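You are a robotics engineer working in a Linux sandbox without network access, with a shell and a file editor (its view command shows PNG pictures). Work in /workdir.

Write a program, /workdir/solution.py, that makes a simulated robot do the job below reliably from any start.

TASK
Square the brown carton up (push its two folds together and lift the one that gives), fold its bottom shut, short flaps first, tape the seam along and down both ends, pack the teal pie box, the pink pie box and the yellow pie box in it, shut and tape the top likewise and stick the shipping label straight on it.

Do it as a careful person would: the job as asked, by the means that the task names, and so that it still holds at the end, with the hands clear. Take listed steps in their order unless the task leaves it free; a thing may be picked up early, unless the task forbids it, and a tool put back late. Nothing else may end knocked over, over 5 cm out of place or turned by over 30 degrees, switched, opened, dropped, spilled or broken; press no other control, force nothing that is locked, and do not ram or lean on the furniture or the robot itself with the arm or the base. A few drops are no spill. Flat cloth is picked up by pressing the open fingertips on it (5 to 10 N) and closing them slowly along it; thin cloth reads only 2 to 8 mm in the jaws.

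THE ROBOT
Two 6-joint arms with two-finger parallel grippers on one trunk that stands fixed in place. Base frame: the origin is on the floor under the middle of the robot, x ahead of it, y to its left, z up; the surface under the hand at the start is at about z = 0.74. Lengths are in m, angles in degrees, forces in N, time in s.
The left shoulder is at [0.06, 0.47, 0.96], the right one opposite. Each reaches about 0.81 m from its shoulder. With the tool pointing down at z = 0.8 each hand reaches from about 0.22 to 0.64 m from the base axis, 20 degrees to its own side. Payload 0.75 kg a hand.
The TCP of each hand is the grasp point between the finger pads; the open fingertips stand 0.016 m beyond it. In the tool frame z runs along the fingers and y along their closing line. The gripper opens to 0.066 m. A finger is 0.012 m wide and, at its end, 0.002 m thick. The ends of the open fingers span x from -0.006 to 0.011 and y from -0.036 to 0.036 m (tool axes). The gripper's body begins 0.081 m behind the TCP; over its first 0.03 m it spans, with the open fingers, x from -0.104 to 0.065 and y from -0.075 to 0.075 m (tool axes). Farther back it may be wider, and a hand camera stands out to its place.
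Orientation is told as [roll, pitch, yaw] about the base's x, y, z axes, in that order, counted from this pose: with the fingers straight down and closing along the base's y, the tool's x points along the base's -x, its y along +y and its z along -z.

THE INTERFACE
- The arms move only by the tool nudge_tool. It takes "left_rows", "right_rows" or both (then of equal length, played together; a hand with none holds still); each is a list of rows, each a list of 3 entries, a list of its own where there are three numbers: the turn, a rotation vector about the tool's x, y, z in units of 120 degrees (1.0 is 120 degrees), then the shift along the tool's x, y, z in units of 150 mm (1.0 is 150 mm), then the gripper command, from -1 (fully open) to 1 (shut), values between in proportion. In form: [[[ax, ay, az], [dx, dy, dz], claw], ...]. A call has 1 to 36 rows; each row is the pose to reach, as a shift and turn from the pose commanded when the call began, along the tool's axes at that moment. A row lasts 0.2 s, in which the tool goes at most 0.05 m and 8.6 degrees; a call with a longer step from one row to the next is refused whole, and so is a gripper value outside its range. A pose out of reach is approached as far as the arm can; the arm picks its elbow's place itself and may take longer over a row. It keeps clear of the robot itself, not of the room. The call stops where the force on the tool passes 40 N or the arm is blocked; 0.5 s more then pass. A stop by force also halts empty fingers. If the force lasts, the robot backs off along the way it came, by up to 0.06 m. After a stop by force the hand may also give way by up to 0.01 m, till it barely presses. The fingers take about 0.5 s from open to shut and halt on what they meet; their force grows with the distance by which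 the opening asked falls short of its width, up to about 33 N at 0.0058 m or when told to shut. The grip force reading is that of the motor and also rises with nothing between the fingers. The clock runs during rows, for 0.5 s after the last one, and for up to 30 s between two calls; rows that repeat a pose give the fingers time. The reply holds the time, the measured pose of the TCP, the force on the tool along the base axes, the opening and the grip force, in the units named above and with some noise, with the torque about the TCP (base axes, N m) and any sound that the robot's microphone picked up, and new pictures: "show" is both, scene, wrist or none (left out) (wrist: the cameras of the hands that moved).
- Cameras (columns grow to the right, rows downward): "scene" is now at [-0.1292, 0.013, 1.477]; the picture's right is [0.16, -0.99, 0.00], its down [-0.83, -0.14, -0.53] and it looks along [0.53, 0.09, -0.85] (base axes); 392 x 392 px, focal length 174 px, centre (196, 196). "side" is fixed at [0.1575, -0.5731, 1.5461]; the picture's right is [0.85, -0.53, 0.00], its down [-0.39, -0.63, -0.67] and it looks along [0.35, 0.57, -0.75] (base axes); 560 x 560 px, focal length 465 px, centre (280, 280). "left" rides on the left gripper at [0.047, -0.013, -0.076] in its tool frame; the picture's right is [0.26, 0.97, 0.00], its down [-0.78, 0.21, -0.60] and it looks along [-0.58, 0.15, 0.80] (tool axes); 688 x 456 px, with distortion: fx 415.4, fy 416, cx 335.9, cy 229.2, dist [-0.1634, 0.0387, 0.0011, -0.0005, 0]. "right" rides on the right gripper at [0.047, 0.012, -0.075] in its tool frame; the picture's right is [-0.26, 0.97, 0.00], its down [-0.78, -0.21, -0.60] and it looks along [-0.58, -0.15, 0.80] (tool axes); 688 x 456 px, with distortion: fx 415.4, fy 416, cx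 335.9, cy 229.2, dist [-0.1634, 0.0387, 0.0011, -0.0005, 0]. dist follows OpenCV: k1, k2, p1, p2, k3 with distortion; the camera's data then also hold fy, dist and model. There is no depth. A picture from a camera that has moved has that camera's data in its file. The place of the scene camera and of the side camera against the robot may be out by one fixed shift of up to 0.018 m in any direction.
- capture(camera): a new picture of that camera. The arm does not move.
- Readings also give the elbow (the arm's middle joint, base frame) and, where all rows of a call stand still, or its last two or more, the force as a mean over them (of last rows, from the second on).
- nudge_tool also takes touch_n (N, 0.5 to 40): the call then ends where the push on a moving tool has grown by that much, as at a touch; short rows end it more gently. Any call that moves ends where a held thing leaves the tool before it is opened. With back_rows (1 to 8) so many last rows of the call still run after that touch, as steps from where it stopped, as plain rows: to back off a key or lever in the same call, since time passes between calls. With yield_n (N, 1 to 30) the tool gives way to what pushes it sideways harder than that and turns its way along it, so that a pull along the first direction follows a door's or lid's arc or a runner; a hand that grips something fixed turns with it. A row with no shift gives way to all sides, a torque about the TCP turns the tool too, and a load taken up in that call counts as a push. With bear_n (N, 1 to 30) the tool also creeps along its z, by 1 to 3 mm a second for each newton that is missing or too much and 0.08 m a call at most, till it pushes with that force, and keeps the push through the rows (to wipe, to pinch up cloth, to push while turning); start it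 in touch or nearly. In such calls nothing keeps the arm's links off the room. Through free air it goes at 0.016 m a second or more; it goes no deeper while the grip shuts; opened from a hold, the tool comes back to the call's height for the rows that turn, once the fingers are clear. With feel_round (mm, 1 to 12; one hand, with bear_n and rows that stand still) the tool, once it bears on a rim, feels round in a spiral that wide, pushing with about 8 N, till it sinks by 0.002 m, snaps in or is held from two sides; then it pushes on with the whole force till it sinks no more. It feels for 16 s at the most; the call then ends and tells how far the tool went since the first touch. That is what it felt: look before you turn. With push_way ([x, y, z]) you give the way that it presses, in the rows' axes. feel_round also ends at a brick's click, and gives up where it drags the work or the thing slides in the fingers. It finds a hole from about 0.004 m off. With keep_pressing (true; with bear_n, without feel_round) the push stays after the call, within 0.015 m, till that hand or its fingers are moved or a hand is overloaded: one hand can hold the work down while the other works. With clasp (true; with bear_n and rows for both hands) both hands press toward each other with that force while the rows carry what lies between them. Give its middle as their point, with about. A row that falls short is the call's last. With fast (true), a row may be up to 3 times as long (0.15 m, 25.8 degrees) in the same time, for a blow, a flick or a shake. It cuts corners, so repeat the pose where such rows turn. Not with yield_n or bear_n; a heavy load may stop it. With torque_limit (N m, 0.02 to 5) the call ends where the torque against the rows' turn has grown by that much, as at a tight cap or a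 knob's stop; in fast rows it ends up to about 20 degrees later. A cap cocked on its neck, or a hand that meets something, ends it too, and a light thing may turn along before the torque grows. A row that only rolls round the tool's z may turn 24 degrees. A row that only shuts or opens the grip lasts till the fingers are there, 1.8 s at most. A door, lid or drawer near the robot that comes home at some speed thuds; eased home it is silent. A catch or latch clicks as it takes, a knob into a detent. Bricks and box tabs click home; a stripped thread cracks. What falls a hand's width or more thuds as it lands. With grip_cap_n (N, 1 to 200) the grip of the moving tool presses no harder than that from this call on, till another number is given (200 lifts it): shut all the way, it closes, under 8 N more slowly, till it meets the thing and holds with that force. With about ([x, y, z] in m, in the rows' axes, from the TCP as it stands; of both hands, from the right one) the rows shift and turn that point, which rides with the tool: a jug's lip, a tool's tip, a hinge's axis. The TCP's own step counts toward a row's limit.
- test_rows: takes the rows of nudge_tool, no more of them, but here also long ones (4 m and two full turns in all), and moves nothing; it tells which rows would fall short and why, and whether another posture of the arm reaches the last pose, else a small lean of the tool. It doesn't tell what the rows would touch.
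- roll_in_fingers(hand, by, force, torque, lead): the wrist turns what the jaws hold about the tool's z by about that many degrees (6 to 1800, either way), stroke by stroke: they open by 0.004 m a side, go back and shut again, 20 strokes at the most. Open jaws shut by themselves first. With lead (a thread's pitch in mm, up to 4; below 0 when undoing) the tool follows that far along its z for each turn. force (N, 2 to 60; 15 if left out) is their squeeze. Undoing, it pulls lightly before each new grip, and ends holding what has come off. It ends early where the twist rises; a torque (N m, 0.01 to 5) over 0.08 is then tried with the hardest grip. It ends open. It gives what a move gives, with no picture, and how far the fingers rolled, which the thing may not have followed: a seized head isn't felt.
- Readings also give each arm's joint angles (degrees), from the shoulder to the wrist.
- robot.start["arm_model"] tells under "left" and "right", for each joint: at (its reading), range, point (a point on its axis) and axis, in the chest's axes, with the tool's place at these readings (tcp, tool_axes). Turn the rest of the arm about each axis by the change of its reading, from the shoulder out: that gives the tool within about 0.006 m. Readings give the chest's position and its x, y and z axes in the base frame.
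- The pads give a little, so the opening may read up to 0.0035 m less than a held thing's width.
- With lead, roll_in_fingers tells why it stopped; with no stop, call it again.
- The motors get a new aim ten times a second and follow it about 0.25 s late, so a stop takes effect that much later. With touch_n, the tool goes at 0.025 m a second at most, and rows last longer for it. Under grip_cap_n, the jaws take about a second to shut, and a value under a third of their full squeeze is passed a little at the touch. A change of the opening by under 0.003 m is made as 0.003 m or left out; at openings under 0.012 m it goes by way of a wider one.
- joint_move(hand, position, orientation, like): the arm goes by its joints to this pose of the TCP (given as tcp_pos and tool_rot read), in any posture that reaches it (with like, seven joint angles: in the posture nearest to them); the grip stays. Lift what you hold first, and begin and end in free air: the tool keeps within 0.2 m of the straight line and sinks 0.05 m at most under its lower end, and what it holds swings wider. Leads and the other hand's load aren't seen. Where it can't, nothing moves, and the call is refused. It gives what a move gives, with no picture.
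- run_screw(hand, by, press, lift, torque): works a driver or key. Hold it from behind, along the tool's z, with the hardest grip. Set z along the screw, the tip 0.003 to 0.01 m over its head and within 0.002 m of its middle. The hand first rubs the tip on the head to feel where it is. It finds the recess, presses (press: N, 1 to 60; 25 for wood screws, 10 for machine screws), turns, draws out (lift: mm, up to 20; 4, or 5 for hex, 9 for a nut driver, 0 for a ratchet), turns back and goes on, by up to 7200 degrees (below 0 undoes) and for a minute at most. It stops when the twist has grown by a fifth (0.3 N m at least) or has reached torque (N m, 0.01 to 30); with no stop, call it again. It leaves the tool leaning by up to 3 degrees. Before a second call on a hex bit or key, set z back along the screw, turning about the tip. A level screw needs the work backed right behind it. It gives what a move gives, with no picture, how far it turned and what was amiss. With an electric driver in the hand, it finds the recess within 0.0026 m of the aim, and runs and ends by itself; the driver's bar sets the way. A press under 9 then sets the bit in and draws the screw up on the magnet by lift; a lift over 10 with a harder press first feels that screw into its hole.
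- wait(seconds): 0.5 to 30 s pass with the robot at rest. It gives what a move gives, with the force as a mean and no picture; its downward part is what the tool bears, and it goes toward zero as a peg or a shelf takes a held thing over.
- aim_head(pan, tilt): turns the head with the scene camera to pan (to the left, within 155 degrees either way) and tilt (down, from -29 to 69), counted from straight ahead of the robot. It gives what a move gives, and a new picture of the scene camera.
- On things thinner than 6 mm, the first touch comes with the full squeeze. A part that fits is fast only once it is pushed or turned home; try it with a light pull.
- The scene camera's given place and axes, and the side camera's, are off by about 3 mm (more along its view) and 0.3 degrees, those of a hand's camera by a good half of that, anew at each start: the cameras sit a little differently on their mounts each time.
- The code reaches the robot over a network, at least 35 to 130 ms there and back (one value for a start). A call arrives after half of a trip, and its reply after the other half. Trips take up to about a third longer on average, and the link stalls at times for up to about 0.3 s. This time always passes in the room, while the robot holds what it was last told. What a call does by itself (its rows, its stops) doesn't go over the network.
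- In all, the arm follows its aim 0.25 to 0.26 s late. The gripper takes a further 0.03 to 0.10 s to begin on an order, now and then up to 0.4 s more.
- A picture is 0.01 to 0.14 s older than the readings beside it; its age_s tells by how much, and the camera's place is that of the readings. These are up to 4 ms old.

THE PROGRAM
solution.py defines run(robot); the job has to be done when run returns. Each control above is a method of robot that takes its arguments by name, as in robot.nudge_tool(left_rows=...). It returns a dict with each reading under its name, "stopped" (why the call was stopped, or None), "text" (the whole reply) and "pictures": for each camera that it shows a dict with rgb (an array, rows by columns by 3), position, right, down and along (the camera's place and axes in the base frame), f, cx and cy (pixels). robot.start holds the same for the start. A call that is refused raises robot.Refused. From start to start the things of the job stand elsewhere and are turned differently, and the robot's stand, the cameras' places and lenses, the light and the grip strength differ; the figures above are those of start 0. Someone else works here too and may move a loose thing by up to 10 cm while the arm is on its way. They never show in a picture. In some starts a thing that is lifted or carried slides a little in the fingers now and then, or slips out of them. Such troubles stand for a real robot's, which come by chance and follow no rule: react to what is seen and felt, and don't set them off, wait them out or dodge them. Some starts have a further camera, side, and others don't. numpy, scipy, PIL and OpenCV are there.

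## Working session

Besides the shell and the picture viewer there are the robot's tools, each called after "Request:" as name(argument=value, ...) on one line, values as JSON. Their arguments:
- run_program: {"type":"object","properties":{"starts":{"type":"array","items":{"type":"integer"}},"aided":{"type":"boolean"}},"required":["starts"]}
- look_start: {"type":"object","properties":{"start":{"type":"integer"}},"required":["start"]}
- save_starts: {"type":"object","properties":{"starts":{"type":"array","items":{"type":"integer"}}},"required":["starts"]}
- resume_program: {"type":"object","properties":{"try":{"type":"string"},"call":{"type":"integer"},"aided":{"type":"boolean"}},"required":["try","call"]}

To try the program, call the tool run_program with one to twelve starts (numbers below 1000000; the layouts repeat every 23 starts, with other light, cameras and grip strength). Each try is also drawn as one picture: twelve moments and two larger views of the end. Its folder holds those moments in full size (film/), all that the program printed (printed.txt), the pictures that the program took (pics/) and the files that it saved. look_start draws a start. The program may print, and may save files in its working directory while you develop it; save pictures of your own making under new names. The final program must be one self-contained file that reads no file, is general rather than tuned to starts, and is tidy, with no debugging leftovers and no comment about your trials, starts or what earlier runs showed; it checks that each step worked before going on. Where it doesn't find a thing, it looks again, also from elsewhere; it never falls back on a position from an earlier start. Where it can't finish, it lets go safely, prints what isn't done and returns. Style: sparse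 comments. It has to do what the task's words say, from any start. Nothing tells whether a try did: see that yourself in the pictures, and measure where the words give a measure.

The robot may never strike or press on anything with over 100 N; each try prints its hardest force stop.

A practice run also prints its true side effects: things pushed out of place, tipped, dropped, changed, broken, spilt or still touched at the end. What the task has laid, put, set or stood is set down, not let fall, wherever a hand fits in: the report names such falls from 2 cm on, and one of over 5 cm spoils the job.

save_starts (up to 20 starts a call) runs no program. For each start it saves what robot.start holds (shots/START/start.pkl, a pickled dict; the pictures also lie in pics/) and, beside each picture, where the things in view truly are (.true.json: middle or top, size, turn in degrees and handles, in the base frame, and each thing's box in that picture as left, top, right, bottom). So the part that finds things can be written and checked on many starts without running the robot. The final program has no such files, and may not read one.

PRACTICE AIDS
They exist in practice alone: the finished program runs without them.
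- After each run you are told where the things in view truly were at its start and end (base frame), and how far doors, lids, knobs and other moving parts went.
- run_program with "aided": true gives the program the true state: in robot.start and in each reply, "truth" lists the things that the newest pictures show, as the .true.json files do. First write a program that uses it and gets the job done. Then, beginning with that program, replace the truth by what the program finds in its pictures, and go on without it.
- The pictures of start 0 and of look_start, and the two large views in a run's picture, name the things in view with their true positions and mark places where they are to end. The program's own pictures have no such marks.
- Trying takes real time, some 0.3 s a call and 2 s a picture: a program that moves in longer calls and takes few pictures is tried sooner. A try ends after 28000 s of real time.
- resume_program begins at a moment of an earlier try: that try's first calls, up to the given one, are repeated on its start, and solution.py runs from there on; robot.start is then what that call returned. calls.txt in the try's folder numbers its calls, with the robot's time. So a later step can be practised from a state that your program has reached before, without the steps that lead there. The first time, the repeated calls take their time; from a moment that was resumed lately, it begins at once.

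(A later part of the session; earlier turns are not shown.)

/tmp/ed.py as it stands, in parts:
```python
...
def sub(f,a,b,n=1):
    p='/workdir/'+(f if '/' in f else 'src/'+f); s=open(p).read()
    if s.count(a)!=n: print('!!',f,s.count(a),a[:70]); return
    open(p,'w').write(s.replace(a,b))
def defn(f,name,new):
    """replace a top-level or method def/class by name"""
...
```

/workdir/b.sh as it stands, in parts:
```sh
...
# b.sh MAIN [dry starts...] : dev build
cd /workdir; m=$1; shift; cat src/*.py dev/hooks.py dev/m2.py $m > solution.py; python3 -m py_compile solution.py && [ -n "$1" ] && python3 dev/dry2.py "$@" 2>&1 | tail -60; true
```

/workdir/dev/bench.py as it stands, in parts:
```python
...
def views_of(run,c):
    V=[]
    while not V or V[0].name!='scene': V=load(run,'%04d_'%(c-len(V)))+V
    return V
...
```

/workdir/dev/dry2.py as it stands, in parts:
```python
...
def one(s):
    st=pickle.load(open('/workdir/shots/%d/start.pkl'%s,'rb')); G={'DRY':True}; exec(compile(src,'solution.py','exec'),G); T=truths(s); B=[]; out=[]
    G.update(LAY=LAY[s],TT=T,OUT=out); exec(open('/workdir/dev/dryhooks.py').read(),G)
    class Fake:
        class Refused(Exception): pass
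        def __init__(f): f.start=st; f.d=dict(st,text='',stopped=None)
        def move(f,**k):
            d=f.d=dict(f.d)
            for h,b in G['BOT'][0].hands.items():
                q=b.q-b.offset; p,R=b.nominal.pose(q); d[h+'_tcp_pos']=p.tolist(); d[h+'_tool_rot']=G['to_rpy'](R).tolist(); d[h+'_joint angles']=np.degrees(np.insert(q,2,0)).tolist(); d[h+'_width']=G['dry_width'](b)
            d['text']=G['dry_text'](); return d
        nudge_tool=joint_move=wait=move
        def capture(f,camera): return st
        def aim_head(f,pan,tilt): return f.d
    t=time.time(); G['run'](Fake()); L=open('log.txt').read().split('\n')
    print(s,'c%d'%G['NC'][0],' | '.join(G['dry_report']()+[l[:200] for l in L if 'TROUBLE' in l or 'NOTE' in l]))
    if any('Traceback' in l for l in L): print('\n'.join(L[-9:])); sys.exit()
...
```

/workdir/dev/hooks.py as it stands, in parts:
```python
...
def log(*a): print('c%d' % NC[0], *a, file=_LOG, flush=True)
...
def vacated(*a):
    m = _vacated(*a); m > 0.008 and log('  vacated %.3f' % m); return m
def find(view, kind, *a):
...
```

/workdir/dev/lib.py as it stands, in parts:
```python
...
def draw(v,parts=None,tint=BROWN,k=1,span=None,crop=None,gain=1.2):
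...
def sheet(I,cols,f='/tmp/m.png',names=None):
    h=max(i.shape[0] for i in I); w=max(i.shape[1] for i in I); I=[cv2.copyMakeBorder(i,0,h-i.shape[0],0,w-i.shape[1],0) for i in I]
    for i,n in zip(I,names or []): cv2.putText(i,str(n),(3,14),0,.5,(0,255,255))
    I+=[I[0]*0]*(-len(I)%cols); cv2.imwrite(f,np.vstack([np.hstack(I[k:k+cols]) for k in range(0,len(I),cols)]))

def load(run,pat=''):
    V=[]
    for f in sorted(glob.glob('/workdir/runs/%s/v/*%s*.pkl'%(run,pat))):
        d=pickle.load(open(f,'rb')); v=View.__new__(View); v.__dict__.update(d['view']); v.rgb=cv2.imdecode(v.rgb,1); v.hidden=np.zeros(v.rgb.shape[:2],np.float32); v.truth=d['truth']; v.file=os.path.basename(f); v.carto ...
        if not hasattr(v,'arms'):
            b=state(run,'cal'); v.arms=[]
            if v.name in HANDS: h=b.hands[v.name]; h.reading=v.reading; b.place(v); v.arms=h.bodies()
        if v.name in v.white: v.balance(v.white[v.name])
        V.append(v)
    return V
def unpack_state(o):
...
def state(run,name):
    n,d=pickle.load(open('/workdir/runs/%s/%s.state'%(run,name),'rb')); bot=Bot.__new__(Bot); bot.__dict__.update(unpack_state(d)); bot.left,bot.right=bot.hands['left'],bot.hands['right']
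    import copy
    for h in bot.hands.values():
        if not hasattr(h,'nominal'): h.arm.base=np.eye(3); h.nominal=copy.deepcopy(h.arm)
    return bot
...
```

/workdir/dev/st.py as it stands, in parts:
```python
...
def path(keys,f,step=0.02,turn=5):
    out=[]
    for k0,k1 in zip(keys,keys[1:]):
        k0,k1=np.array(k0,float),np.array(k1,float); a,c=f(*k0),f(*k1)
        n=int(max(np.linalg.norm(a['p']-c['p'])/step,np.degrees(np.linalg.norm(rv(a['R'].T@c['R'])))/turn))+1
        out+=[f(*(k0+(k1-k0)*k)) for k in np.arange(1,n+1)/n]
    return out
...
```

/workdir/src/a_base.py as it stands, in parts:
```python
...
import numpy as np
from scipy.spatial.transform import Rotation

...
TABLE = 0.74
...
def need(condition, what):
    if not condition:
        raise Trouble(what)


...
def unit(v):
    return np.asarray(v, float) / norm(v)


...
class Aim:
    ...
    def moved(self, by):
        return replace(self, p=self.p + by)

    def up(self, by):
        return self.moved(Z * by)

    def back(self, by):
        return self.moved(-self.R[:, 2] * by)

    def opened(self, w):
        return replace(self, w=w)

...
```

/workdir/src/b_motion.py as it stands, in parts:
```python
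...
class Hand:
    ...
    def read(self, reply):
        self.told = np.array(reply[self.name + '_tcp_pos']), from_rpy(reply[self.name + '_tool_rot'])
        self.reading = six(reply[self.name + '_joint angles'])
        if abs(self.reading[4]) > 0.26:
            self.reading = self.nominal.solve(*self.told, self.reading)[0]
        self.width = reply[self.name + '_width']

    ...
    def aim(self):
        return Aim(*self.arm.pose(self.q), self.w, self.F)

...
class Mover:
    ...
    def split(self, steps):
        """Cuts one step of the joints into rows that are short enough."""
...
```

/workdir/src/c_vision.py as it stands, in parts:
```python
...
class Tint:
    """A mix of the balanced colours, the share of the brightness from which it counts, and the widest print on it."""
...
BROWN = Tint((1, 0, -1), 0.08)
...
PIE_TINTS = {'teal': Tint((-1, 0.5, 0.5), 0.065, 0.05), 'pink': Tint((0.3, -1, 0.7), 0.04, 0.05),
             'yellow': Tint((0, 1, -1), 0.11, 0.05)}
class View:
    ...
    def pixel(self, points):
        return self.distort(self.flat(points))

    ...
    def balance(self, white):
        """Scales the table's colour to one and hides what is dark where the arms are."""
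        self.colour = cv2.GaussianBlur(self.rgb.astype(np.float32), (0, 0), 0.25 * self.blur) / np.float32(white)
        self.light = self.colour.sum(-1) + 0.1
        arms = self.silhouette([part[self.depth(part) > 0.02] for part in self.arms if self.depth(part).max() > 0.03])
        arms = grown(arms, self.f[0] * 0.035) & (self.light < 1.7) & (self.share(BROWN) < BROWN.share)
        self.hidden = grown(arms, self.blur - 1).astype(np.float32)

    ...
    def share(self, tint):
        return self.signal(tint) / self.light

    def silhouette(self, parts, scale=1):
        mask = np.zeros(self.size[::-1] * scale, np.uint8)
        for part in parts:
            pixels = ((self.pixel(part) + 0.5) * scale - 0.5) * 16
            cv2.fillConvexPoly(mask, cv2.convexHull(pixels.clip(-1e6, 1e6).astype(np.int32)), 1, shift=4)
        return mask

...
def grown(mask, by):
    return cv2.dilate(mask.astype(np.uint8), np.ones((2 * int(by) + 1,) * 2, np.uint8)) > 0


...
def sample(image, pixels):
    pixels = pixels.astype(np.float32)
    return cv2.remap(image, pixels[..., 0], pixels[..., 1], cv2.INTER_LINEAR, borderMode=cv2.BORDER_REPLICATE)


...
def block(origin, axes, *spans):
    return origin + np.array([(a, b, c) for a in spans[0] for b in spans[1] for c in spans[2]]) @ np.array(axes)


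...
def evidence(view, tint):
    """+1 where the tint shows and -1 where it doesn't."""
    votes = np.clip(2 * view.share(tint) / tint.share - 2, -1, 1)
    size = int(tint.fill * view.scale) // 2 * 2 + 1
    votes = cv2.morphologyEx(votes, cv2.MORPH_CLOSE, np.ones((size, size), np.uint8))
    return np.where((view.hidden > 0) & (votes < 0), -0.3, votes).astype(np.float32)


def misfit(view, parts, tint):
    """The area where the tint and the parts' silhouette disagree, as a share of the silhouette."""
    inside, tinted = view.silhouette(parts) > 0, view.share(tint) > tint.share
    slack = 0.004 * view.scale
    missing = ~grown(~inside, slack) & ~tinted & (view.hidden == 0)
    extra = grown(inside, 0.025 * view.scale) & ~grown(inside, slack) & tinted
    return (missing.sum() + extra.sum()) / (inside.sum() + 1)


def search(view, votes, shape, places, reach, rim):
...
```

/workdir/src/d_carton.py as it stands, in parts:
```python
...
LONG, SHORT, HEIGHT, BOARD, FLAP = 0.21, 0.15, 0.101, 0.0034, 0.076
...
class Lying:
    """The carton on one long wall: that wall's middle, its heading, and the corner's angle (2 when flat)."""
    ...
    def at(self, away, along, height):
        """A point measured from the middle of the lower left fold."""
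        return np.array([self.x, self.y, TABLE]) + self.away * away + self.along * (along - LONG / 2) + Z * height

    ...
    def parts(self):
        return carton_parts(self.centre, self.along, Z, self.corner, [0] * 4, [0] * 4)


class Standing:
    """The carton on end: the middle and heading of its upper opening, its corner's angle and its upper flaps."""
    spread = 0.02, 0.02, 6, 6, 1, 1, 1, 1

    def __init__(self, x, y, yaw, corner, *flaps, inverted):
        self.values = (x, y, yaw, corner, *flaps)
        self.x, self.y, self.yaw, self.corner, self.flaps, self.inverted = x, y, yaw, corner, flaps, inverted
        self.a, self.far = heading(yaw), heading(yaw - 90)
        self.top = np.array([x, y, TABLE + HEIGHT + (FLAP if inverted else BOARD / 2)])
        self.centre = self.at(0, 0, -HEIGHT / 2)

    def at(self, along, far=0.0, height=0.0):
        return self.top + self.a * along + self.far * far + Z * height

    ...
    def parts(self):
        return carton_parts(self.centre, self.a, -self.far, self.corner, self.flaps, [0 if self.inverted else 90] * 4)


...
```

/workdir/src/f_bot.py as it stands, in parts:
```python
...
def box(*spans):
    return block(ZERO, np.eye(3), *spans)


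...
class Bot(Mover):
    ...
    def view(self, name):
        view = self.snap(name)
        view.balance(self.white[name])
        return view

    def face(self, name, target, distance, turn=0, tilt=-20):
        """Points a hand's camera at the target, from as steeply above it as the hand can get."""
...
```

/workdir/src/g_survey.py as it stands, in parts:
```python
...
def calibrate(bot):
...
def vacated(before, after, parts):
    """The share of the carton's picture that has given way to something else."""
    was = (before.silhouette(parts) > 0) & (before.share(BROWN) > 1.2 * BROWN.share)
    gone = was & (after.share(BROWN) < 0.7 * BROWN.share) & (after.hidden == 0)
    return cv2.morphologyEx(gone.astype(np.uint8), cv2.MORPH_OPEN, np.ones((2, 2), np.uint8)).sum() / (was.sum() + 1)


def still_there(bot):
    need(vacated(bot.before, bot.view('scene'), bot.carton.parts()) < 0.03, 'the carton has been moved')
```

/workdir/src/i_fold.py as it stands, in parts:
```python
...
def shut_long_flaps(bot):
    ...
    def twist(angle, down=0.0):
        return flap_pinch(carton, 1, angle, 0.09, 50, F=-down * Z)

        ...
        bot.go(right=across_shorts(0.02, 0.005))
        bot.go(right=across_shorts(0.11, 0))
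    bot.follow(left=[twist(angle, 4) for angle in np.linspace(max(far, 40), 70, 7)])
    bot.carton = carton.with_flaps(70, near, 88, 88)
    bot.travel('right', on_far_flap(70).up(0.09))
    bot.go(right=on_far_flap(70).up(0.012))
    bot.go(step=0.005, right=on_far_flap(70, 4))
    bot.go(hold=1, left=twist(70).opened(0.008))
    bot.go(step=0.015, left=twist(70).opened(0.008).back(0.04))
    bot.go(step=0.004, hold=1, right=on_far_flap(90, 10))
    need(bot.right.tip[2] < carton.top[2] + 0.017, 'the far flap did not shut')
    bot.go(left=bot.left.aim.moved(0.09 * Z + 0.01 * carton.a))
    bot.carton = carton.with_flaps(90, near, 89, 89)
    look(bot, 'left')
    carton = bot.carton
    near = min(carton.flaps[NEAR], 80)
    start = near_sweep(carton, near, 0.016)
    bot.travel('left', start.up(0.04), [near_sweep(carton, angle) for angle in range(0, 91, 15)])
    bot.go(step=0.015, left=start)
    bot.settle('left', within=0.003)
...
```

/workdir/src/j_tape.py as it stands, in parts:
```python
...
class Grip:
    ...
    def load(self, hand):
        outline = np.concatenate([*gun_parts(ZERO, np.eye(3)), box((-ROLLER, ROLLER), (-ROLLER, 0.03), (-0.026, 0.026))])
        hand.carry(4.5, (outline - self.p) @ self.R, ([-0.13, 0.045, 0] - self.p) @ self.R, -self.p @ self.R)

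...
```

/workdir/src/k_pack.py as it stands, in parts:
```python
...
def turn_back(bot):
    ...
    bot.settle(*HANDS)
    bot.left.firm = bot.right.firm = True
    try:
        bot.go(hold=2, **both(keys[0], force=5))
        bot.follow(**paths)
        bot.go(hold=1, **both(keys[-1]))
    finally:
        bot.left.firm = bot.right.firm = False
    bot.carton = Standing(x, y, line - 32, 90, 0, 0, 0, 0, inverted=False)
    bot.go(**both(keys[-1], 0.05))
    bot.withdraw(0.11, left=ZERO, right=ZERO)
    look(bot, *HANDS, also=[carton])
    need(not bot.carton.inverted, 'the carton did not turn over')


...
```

View /tmp/m.png

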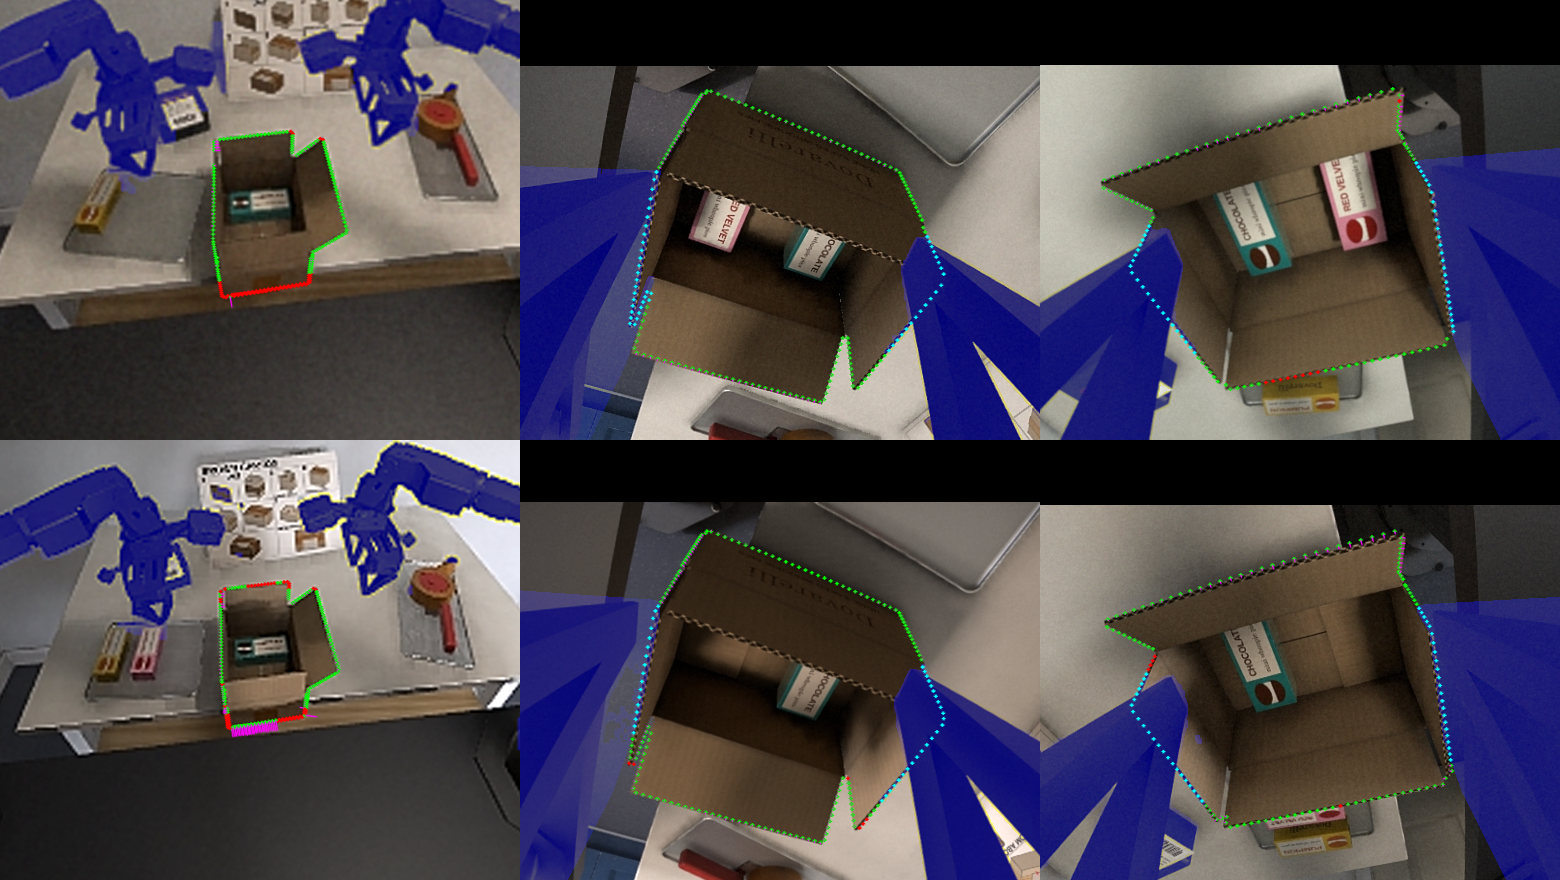

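```bash
cd /workdir && cat dev/takes.py && python3 dev/takes.py 072 073 074 2>&1 | cut -c1-200; grep -h -i "tray" shots/3/pics/*scene.true.json | head -3; python3 - <<'E'
import json,glob
for f in glob.glob('/workdir/shots/3/pics/*scene*.true.json'):
    for t in json.load(open(f)) if isinstance(json.load(open(f)),list) else json.load(open(f)).get('things',[]):
        if 'carton' not in t['name']: print({k:v for k,v in t.items() if k!='box'})
E
```

```text
exec(open('/workdir/dev/lib.py').read())
import re
for d in sorted(sum([glob.glob('/workdir/runs/%s*'%a) for a in sys.argv[1:]],[])):
    run=d.split('/')[-1]; L=open(d+'/log.txt').read(); M={int(l.split()[0]):l for l in open(d+'/moves.txt')}
    for m in re.finditer(r'c(\d+) +FIT r \[(.*?)\]',L):
        c=int(m[1]); g=[float(x) for x in m[2].split()]
        k=[k for k in range(c,c+10) if k in M and re.search(r' r .*w0\.02',M[k])]
        if not k or c+1 not in M or 'w0.04' not in M[c+1]: continue
        k=k[0]; h=state(run,'calibrate').right; r=re.search(r'r \[(.*?)\] F\[(.*?)\] w(\S+) q(\S+)',M[k]); q=np.radians(eval(r[4])); p=np.array(eval(r[1]))+h.arm.pose(q+h.offset)[0]-h.nominal.pose(q)[0]; A=about(Z,g[2])
        n=re.search(r'c(\d+) +(STOP.{22}|FIT rs \[.*?\])',L[m.end():]) or [0,0,"ok"]; print(run,k,'rel',((p-np.r_[g[:2],GUN_LEVEL])@A*1e3).round(0),'roll %.0f'%np.degrees(np.arcsin(h.arm.pose(q+h.offset)[1][2,1])),'w',r[3],re.search(r'w(\S+)',M[k+1])[1],'F',r[2],int(n[1])-k,n[2])
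072_start22 251 rel [-181.   32.   -1.] roll -12 w 0.0220 0.0217 F -5.2, 0.5, 5.2 -251 ok
072_start9 249 rel [-182.   35.    1.] roll 12 w 0.0227 0.0218 F 2.7, 1.4, -1.4 2 STOP stopped in row 11 (ri
073_start1 254 rel [-181.   31.   -1.] roll -11 w 0.0224 0.0216 F -1.3, 0.5, 2.5 8 FIT rs [32.2846 -0.1836 -0.0028]
073_start1 317 rel [-182.   30.   -1.] roll -11 w 0.0224 0.0216 F -3.2, -0.2, 3.7 7 FIT rs [36.2769 -0.1838 -0.0036]
073_start13 250 rel [-181.   31.   -0.] roll -12 w 0.0225 0.0218 F -5.3, -0.3, 4.4 8 FIT rs [30.475  -0.183  -0.0009]
073_start13 315 rel [-182.   31.   -0.] roll -11 w 0.0225 0.0218 F -5.5, 1.1, 3.6 8 FIT rs [29.9999 -0.1823 -0.0024]
073_start22 245 rel [-182.   30.   -1.] roll -12 w 0.0223 0.0217 F -5.5, -0.4, 6.6 8 FIT rs [51.1566 -0.1866 -0.0045]
074_start3 252 rel [-181.   35.    0.] roll 12 w 0.0231 0.0217 F -6.2, -0.1, 6.8 6 FIT rs [51.5902 -0.1829 -0.0037]
074_start3 559 rel [-181.   34.    0.] roll 11 w 0.0231 0.0000 F -8.6, 0.4, 6.3 1 STOP stopped in row 10 (ri
074_start6 255 rel [-183.   35.    0.] roll 12 w 0.0232 0.0000 F -3.1, 0.9, 9.5 1 STOP stopped in row 5 (rig
074_start6 305 rel [-182.   31.   -1.] roll -11 w 0.0222 0.0218 F -6.6, 0.5, 6.1 11 FIT rs [33.5288 -0.1853 -0.0007]
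074_start7 254 rel [-181.   35.    1.] roll 12 w 0.0230 0.0218 F 2.1, -0.1, -2.5 7 FIT rs [52.0865 -0.186  -0.0035]
{"time_s": 0.0, "things": [{"name": "brown carton", "centre": [0.476, -0.087, 0.742], "size": [0.21, 0.101, 0.004], "yaw": -95.0, "tilt": 0, "foot_top_z": [0.74, 0.743]}, {"name": "pie box", "centre": [0.41, 0.128, 0.762], "size": [0.118, 0.048, 0.036], "yaw": -12.0, "tilt": 0, "foot_top_z": [0.744, 0.78], "box": [189, 166, 207, 188]}, {"name": "brown carton inside", "top": [0.432, -0.083, 0.818], "size": [0.198, 0.138], "yaw": -95.0}, {"name": "pie box", "centre": [0.426, 0.206, 0.762], "size": [0.118, 0.048, 0.036], "yaw": -12.0, "tilt": 0, "foot_top_z": [0.744, 0.78], "box": [175, 161, 193, 183]}, {"name": "pie box", "centre": [0.443, 0.284, 0.762], "size": [0.118, 0.048, 0.036], "yaw": -12.0, "tilt": 0, "foot_top_z": [0.744, 0.78], "box": [162, 156, 181, 178]}, {"name": "shipping label", "centre": [0.652, 0.129, 0.815], "size": [0.076, 0.114, 0.0], "yaw": -71.0, "tilt": 0, "foot_top_z": [0.814, 0.816], "box": [200, 132, 215, 146]}, {"name": "brown carton left bottom flap", "centre": [0.394, -0.05, 0.748], "handles": [[0.362, -0.071, 0.749]], "moves": "turns", "axis": [-0.08, -1.0, 0.03], "pivot": [0.432, -0.053, 0.748], "now": 0.0, "shut_open": [90.0, 0.0], "box": [215, 178, 245, 196]}, {"name": "brown carton front bottom flap", "centre": [0.388, -0.08, 0.742], "handles": [[0.361, -0.043, 0.742]], "moves": "turns", "axis": [0.08, 1.0, 0.0], "pivot": [0.426, -0.083, 0.742], "now": 0.0, "shut_open": [90.0, 0.0], "box": [215, 186, 255, 201]}, {"name": "brown carton left wall", "centre": [0.479, -0.057, 0.748], "moves": "turns", "axis": [-1.0, 0.08, 0.0], "pivot": [0.473, -0.131, 0.749], "now": 2.0, "shut_open": [90.0, 0.0], "box": [218, 166, 249, 185]}, {"name":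 "brown carton back bottom flap", "centre": [0.375, -0.229, 0.751], "handles": [[0.343, -0.26, 0.751]], "moves": "turns", "axis": [-0.08, -1.0, 0.0], "pivot": [0.413, -0.232, 0.751], "now": 0.0, "shut_open": [90.0, 0.0], "box": [244, 185, 287, 208]}, {"name": "brown carton right bottom flap", "centre": [0.377, -0.259, 0.744], "handles": [[0.349, -0.233, 0.744]], "moves": "turns", "axis": [0.08, 1.0, -0.03], "pivot": [0.415, -0.262, 0.744], "now": -0.0, "shut_open": [90.0, 0.0]}, {"name": "brown carton back wall", "centre": [0.464, -0.236, 0.751], "moves": "turns", "axis": [-1.0, 0.08, 0.0], "pivot": [0.455, -0.341, 0.749], "now": 178.0, "shut_open": [90.0, 0.0], "box": [246, 171, 289, 196]}, {"name": "brown carton left top flap", "centre": [0.563, -0.064, 0.748], "handles": [[0.593, -0.066, 0.748]], "moves": "turns", "axis": [0.08, 1.0, -0.03], "pivot": [0.525, -0.061, 0.748], "now": 0.0, "shut_open": [90.0, 0.0], "box": [223, 157, 250, 171]}, {"name": "brown carton front top flap", "centre": [0.565, -0.094, 0.742], "handles": [[0.594, -0.096, 0.742]], "moves": "turns", "axis": [-0.08, -1.0, 0.0], "pivot": [0.527, -0.091, 0.742], "now": 0.0, "shut_open": [90.0, 0.0]}, {"name": "order tray", "centre": [0.426, 0.206, 0.745], "size": [0.24, 0.2, 0.011], "yaw": -102.0, "tilt": 0, "foot_top_z": [0.74, 0.751], "box": [157, 155, 211, 195]}, {"name": "brown carton right wall", "centre": [0.461, -0.266, 0.744], "moves": "turns", "axis": [-1.0, 0.08, 0.0], "pivot": [0.468, -0.191, 0.743], "now": 2.0, "shut_open": [90.0, 0.0]}]}
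{'name': 'pie box', 'centre': [0.41, 0.128, 0.762], 'size': [0.118, 0.048, 0.036], 'yaw': -12.0, 'tilt': 0, 'foot_top_z': [0.744, 0.78]}
{'name': 'pie box', 'centre': [0.426, 0.206, 0.762], 'size': [0.118, 0.048, 0.036], 'yaw': -12.0, 'tilt': 0, 'foot_top_z': [0.744, 0.78]}
{'name': 'pie box', 'centre': [0.443, 0.284, 0.762], 'size': [0.118, 0.048, 0.036], 'yaw': -12.0, 'tilt': 0, 'foot_top_z': [0.744, 0.78]}
{'name': 'shipping label', 'centre': [0.652, 0.129, 0.815], 'size': [0.076, 0.114, 0.0], 'yaw': -71.0, 'tilt': 0, 'foot_top_z': [0.814, 0.816]}
{'name': 'order tray', 'centre': [0.426, 0.206, 0.745], 'size': [0.24, 0.2, 0.011], 'yaw': -102.0, 'tilt': 0, 'foot_top_z': [0.74, 0.751]}
```

```bash
cd /workdir && cat > /tmp/e.py <<'E'
exec(open('/workdir/dev/ed.py').read())
sub('a_base.py','from scipy.spatial','from scipy.ndimage import binary_fill_holes\nfrom scipy.spatial')
defn('c_vision.py','misfit','''
def misfit(view, parts, tint):
    """The area where the tint and the parts' silhouette disagree, as a share of the silhouette."""
    inside, tinted, hidden = view.silhouette(parts) > 0, view.share(tint) > tint.share, view.hidden > 0
    slack = 0.004 * view.scale
    missing = ~grown(~inside, slack) & ~binary_fill_holes(inside & (tinted | hidden))
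    extra = grown(inside, 0.025 * view.scale) & ~grown(inside, slack) & tinted & ~hidden
    return (missing.sum() + extra.sum()) / (inside.sum() + 1)
''')
defn('b_motion.py','excess','')
sub('f_bot.py','''        view.balance(self.white[name])
        return view''','''        view.balance(self.white[name])
        if name == 'scene':
            view.hidden[view.silhouette([box((self.edge, self.edge), (-1, 1), (TABLE - 0.25, TABLE))]) > 0] = 1
        return view''')
sub('d_carton.py','''    spread = 0.02, 0.02, 6, 6, 1, 1, 1, 1

''','''
''')
sub('d_carton.py','''        self.centre = self.at(0, 0, -HEIGHT / 2)
''','''        self.centre = self.at(0, 0, -HEIGHT / 2)
        self.spread = 0.02, 0.02, 6, 6 if inverted else 1, 1, 1, 1, 1
''')
sub('k_pack.py','Standing(x, y, line - 32, 90,','Standing(x, y, line - 31, 180 - carton.corner,')
defn('g_survey.py','vacated','''
def shifted(before, after, parts):
    """How much better the carton's earlier picture fits somewhere else than where it was."""
    pattern, votes = (evidence(view, BROWN) * (view.hidden == 0) for view in (before, after))
    pattern *= grown(before.silhouette(parts), 4)
    scores = cv2.matchTemplate(np.pad(votes, 30), pattern, cv2.TM_CCORR)
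    return (scores.max() - scores[30, 30]) / abs(pattern).sum()
''')
sub('g_survey.py',"need(vacated(bot.before, bot.view('scene'), bot.carton.parts()) < 0.03","need(shifted(bot.before, bot.view('scene'), bot.carton.parts()) < 0.02")
sub('dev/hooks.py','vacated','shifted',5)
sub('dev/hooks.py','m > 0.008','m > 0.002')
sub('dev/dryhooks.py','vacated','shifted')
sub('dev/lib.py',"        V.append(v)\n","""        if v.name=='scene' and os.path.exists('/workdir/runs/%s/calibrate.state'%run):
            e=state(run,'calibrate').edge; v.hidden[v.silhouette([box((e,e),(-1,1),(TABLE-.25,TABLE))])>0]=1
        V.append(v)
""")
sub('i_fold.py',"left=twist(70).opened(0.008).back(0.04))","left=twist(70).opened(0.008).back(0.045).moved(0.014 * carton.a))")
sub('i_fold.py',"bot.left.aim.moved(0.09 * Z + 0.01 * carton.a)","bot.left.aim.up(0.09)")
E
python3 /tmp/e.py; cat > /tmp/a.py <<'E'
exec(open('/workdir/dev/lib.py').read())
import re
for run in sys.argv[1:]:
    L=open('/workdir/runs/%s/log.txt'%run).read(); looks=[int(x) for x in re.findall(r'c(\d+) look',L)]
    V=load(run,'_scene'); before=None; out=[]
    for v in V:
        c=int(v.file[:4])
        if not hasattr(v,'light'): continue
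        if 'calibrate' in v.file or any(0<=k-c<=2 for k in looks): before=v; continue
        if before is None: continue
        tag=v.file[5:]; inv=tag.startswith(('turn_','bottom','bring_to_work_','shut_tape_'))
        C=Lying(*v.carton) if len(v.carton)==4 else Standing(*v.carton,inverted=inv)
        m=shifted(before,v,C.parts()); out.append('%d:%.3f'%(c,m) if m>.0005 else '.')
    print(run,*out)
E
export OMP_NUM_THREADS=1; python3 /tmp/a.py 073_start5 073_start1 073_start13 074_start3 074_start6 074_start7 074_start8 & python3 dev/bench.py 074_start3 074_start6 074_start7; wait
```

```text
073_start5 . . . . . . . . . . . .
073_start1 . . . . . . . . . . . . . .
073_start13 . . . . . . . . . . . .
074_start3 . . . . . . . . . . . . . . . . . . .
074_start6 . . . . . . . . . . . . . . . . . . . . . .
074_start7 . . . . . . . . . . . . .
074_start8 . . .
74_6 284 shut_tape 0.82 3 -4 0 1 0 -2 -1 -1
74_6 592 shut_tape -0.11 -11 -14 15 -4 42 -2 0 7
74_7 389 pack_pies 0.70 -3 0 0 0 2 0 24 2
rms [1.71 2.24 1.81 0.68 5.02 1.17 3.24 2.   0.84] 73
```

```bash
cd /workdir && cat > /tmp/a.py <<'E'
exec(open('/workdir/dev/bench.py').read().split("if __name__")[0])
I=[]
for run in ('074_start3','074_start7','074_start6','073_start22'):
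    b=state(run,'shut_tape'); c=pickle.load(open('/workdir/runs/%s/shut_tape.state'%run,'rb'))[0]; C=b.carton
    for v in views_of(run,c):
        I.append(draw(v,None,k=1 if v.name!='scene' else 3,crop=(C.centre,(400,300))))
sheet(I,3)
E
python3 /tmp/a.py; grep -h heard runs/074_start7/log.txt | cut -c1-120 | tr '\n' ' '
```

```text
c268   TEXT ['heard: rip, rip'] c275   TEXT ['heard: rip'] c276   TEXT ['heard: rip'] c277   TEXT ['heard: rip, rip, rip, rip'] c281   TEXT ['heard: rip'] c284   TEXT ['heard: rip, rip, rip'] c291   TEXT ['heard: rip'] c292   TEXT ['heard: rip'] c294   TEXT ['heard: snap'] 
```

View /tmp/m.png

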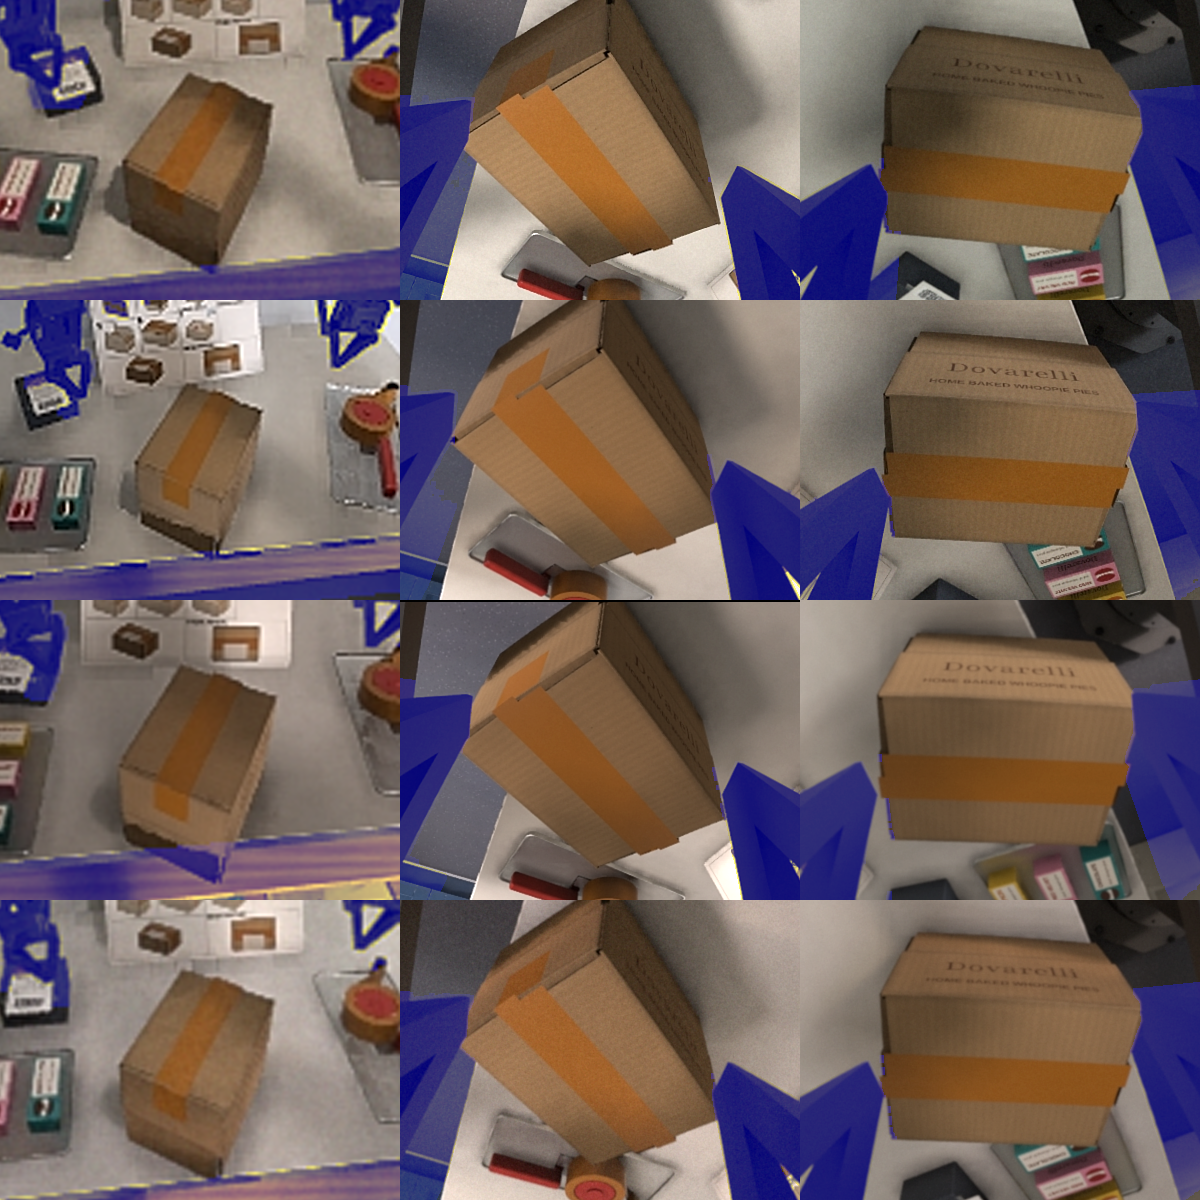

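```bash
cd /workdir && cat > /tmp/a.py <<'E'
exec(open('/workdir/dev/bench.py').read().split("if __name__")[0])
for run in ('074_start3','074_start7','074_start6','073_start22'):
    b=state(run,'shut_tape'); c=pickle.load(open('/workdir/runs/%s/shut_tape.state'%run,'rb'))[0]; C=b.carton
    for v in views_of(run,c):
        o=[]
        for P,n in (([C.at(a,0,BOARD/2) for a in np.linspace(-.095,.095,19)],Z),([C.at(LONG/2+BOARD,0,-d) for d in (.015,.025,.035)],C.a)):
            P=np.array(P)
            if unit(v.p-P[0])@n<.15: continue
            px=v.pixel(P+np.array([-.045,0,.045])[:,None,None]*C.far); s=sample(v.share(BROWN),px); ok=sample(v.hidden,px)[1]<.3
            o.append('%.2f/%.2f'%(s[1][ok].min(),np.median(s[::2])))
        print(run[4:],v.name,*o,end=' | ')
    print()
T=dict(PIE_TINTS,y2=Tint((-.6,1.6,-1),.14),y3=Tint((-.6,1.6,-1),.11))
for run,cs in (('074_start3',(360,387,414,466)),('074_start6',(428,453,481,505)),('074_start7',(362,408))):
    for c in cs:
        V=views_of(run,c); C=Standing(*V[0].carton,inverted=False); o={}
        for v in V[1:]:
            m=v.silhouette([block(C.at(0,0,-HEIGHT),(C.a,C.far,Z),(-.1,.1),(-.07,.07),(0,.05))])>0
            for k,t in T.items(): o.setdefault(k,[]).append(int((~grown(v.share(t)<t.share,1)&m).sum()/v.scale**2*1e6))
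        print(run[4:],c,o)
E
OMP_NUM_THREADS=1 python3 /tmp/a.py
```

```text
start3 scene 0.27/0.16 0.35/0.16 | start3 left 0.26/0.15 0.25/0.13 | start3 right 0.30/0.16 | 
start7 scene 0.26/0.15 0.35/0.11 | start7 left 0.25/0.15 0.29/0.11 | start7 right 0.29/0.15 | 
start6 scene 0.28/0.16 0.38/0.14 | start6 left 0.27/0.15 0.29/0.14 | start6 right 0.32/0.15 | 
start22 scene 0.26/0.15 0.36/0.16 | start22 left 0.25/0.16 0.34/0.16 | start22 right 0.31/0.15 | 
start3 360 {'teal': [0, 0], 'pink': [0, 0], 'yellow': [4104, 1538], 'y2': [0, 0], 'y3': [0, 0]}
start3 387 {'teal': [1329], 'pink': [0], 'yellow': [1603], 'y2': [266], 'y3': [650]}
start3 414 {'teal': [509, 1303], 'pink': [610, 2542], 'yellow': [1363, 65], 'y2': [3, 246], 'y3': [44, 605]}
start3 466 {'teal': [439, 1312], 'pink': [507, 2581], 'yellow': [1020, 46], 'y2': [0, 272], 'y3': [41, 644]}
start6 428 {'teal': [0, 0], 'pink': [0, 0], 'yellow': [5693, 2291], 'y2': [0, 0], 'y3': [0, 0]}
start6 453 {'teal': [1079], 'pink': [0], 'yellow': [1667], 'y2': [196], 'y3': [538]}
start6 481 {'teal': [1057], 'pink': [2741], 'yellow': [104], 'y2': [119], 'y3': [499]}
start6 505 {'teal': [162, 1138], 'pink': [696, 2783], 'yellow': [1012, 3151], 'y2': [124, 1456], 'y3': [485, 2447]}
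start7 362 {'teal': [0, 0], 'pink': [0, 0], 'yellow': [3886, 1170], 'y2': [0, 0], 'y3': [0, 0]}
start7 408 {'teal': [346, 1257], 'pink': [0, 0], 'yellow': [1827, 1124], 'y2': [1, 336], 'y3': [73, 813]}
```

```bash
cd /workdir && cat > /tmp/a.py <<'E'
exec(open('/workdir/dev/bench.py').read().split("if __name__")[0])
T={(k,t):Tint((-k,1+k,-1),t) for k in (.3,.4,.5) for t in (.11,.14)}
print(list(T))
for run,cs in (('074_start3',(360,414,466)),('074_start6',(428,505)),('074_start7',(362,408))):
    for c in cs:
        V=views_of(run,c); C=Standing(*V[0].carton,inverted=False); o={}
        for v in V[1:]:
            m=v.silhouette([block(C.at(0,0,-HEIGHT),(C.a,C.far,Z),(-.1,.1),(-.07,.07),(0,.05))])>0
            for k,t in T.items(): o.setdefault(k,[]).append(int((~grown((v.share(t)<t.share)|(v.light<.6),1)&m).sum()/v.scale**2*1e6))
        print(run[4:],c,list(o.values()))
E
OMP_NUM_THREADS=1 python3 /tmp/a.py
```

```text
[(0.3, 0.11), (0.3, 0.14), (0.4, 0.11), (0.4, 0.14), (0.5, 0.11), (0.5, 0.14)]
start3 360 [[0, 0], [0, 0], [0, 0], [0, 0], [0, 0], [0, 0]]
start3 414 [[0, 0], [0, 0], [0, 1], [0, 0], [0, 327], [0, 0]]
start3 466 [[0, 0], [0, 0], [0, 7], [0, 0], [0, 378], [0, 3]]
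start6 428 [[0, 0], [0, 0], [0, 0], [0, 0], [0, 0], [0, 0]]
start6 505 [[466, 2374], [281, 1982], [415, 2248], [204, 1617], [376, 2197], [121, 1369]]
start7 362 [[0, 0], [0, 0], [0, 0], [0, 0], [0, 0], [0, 0]]
start7 408 [[0, 0], [0, 0], [0, 78], [0, 0], [0, 483], [0, 31]]
```

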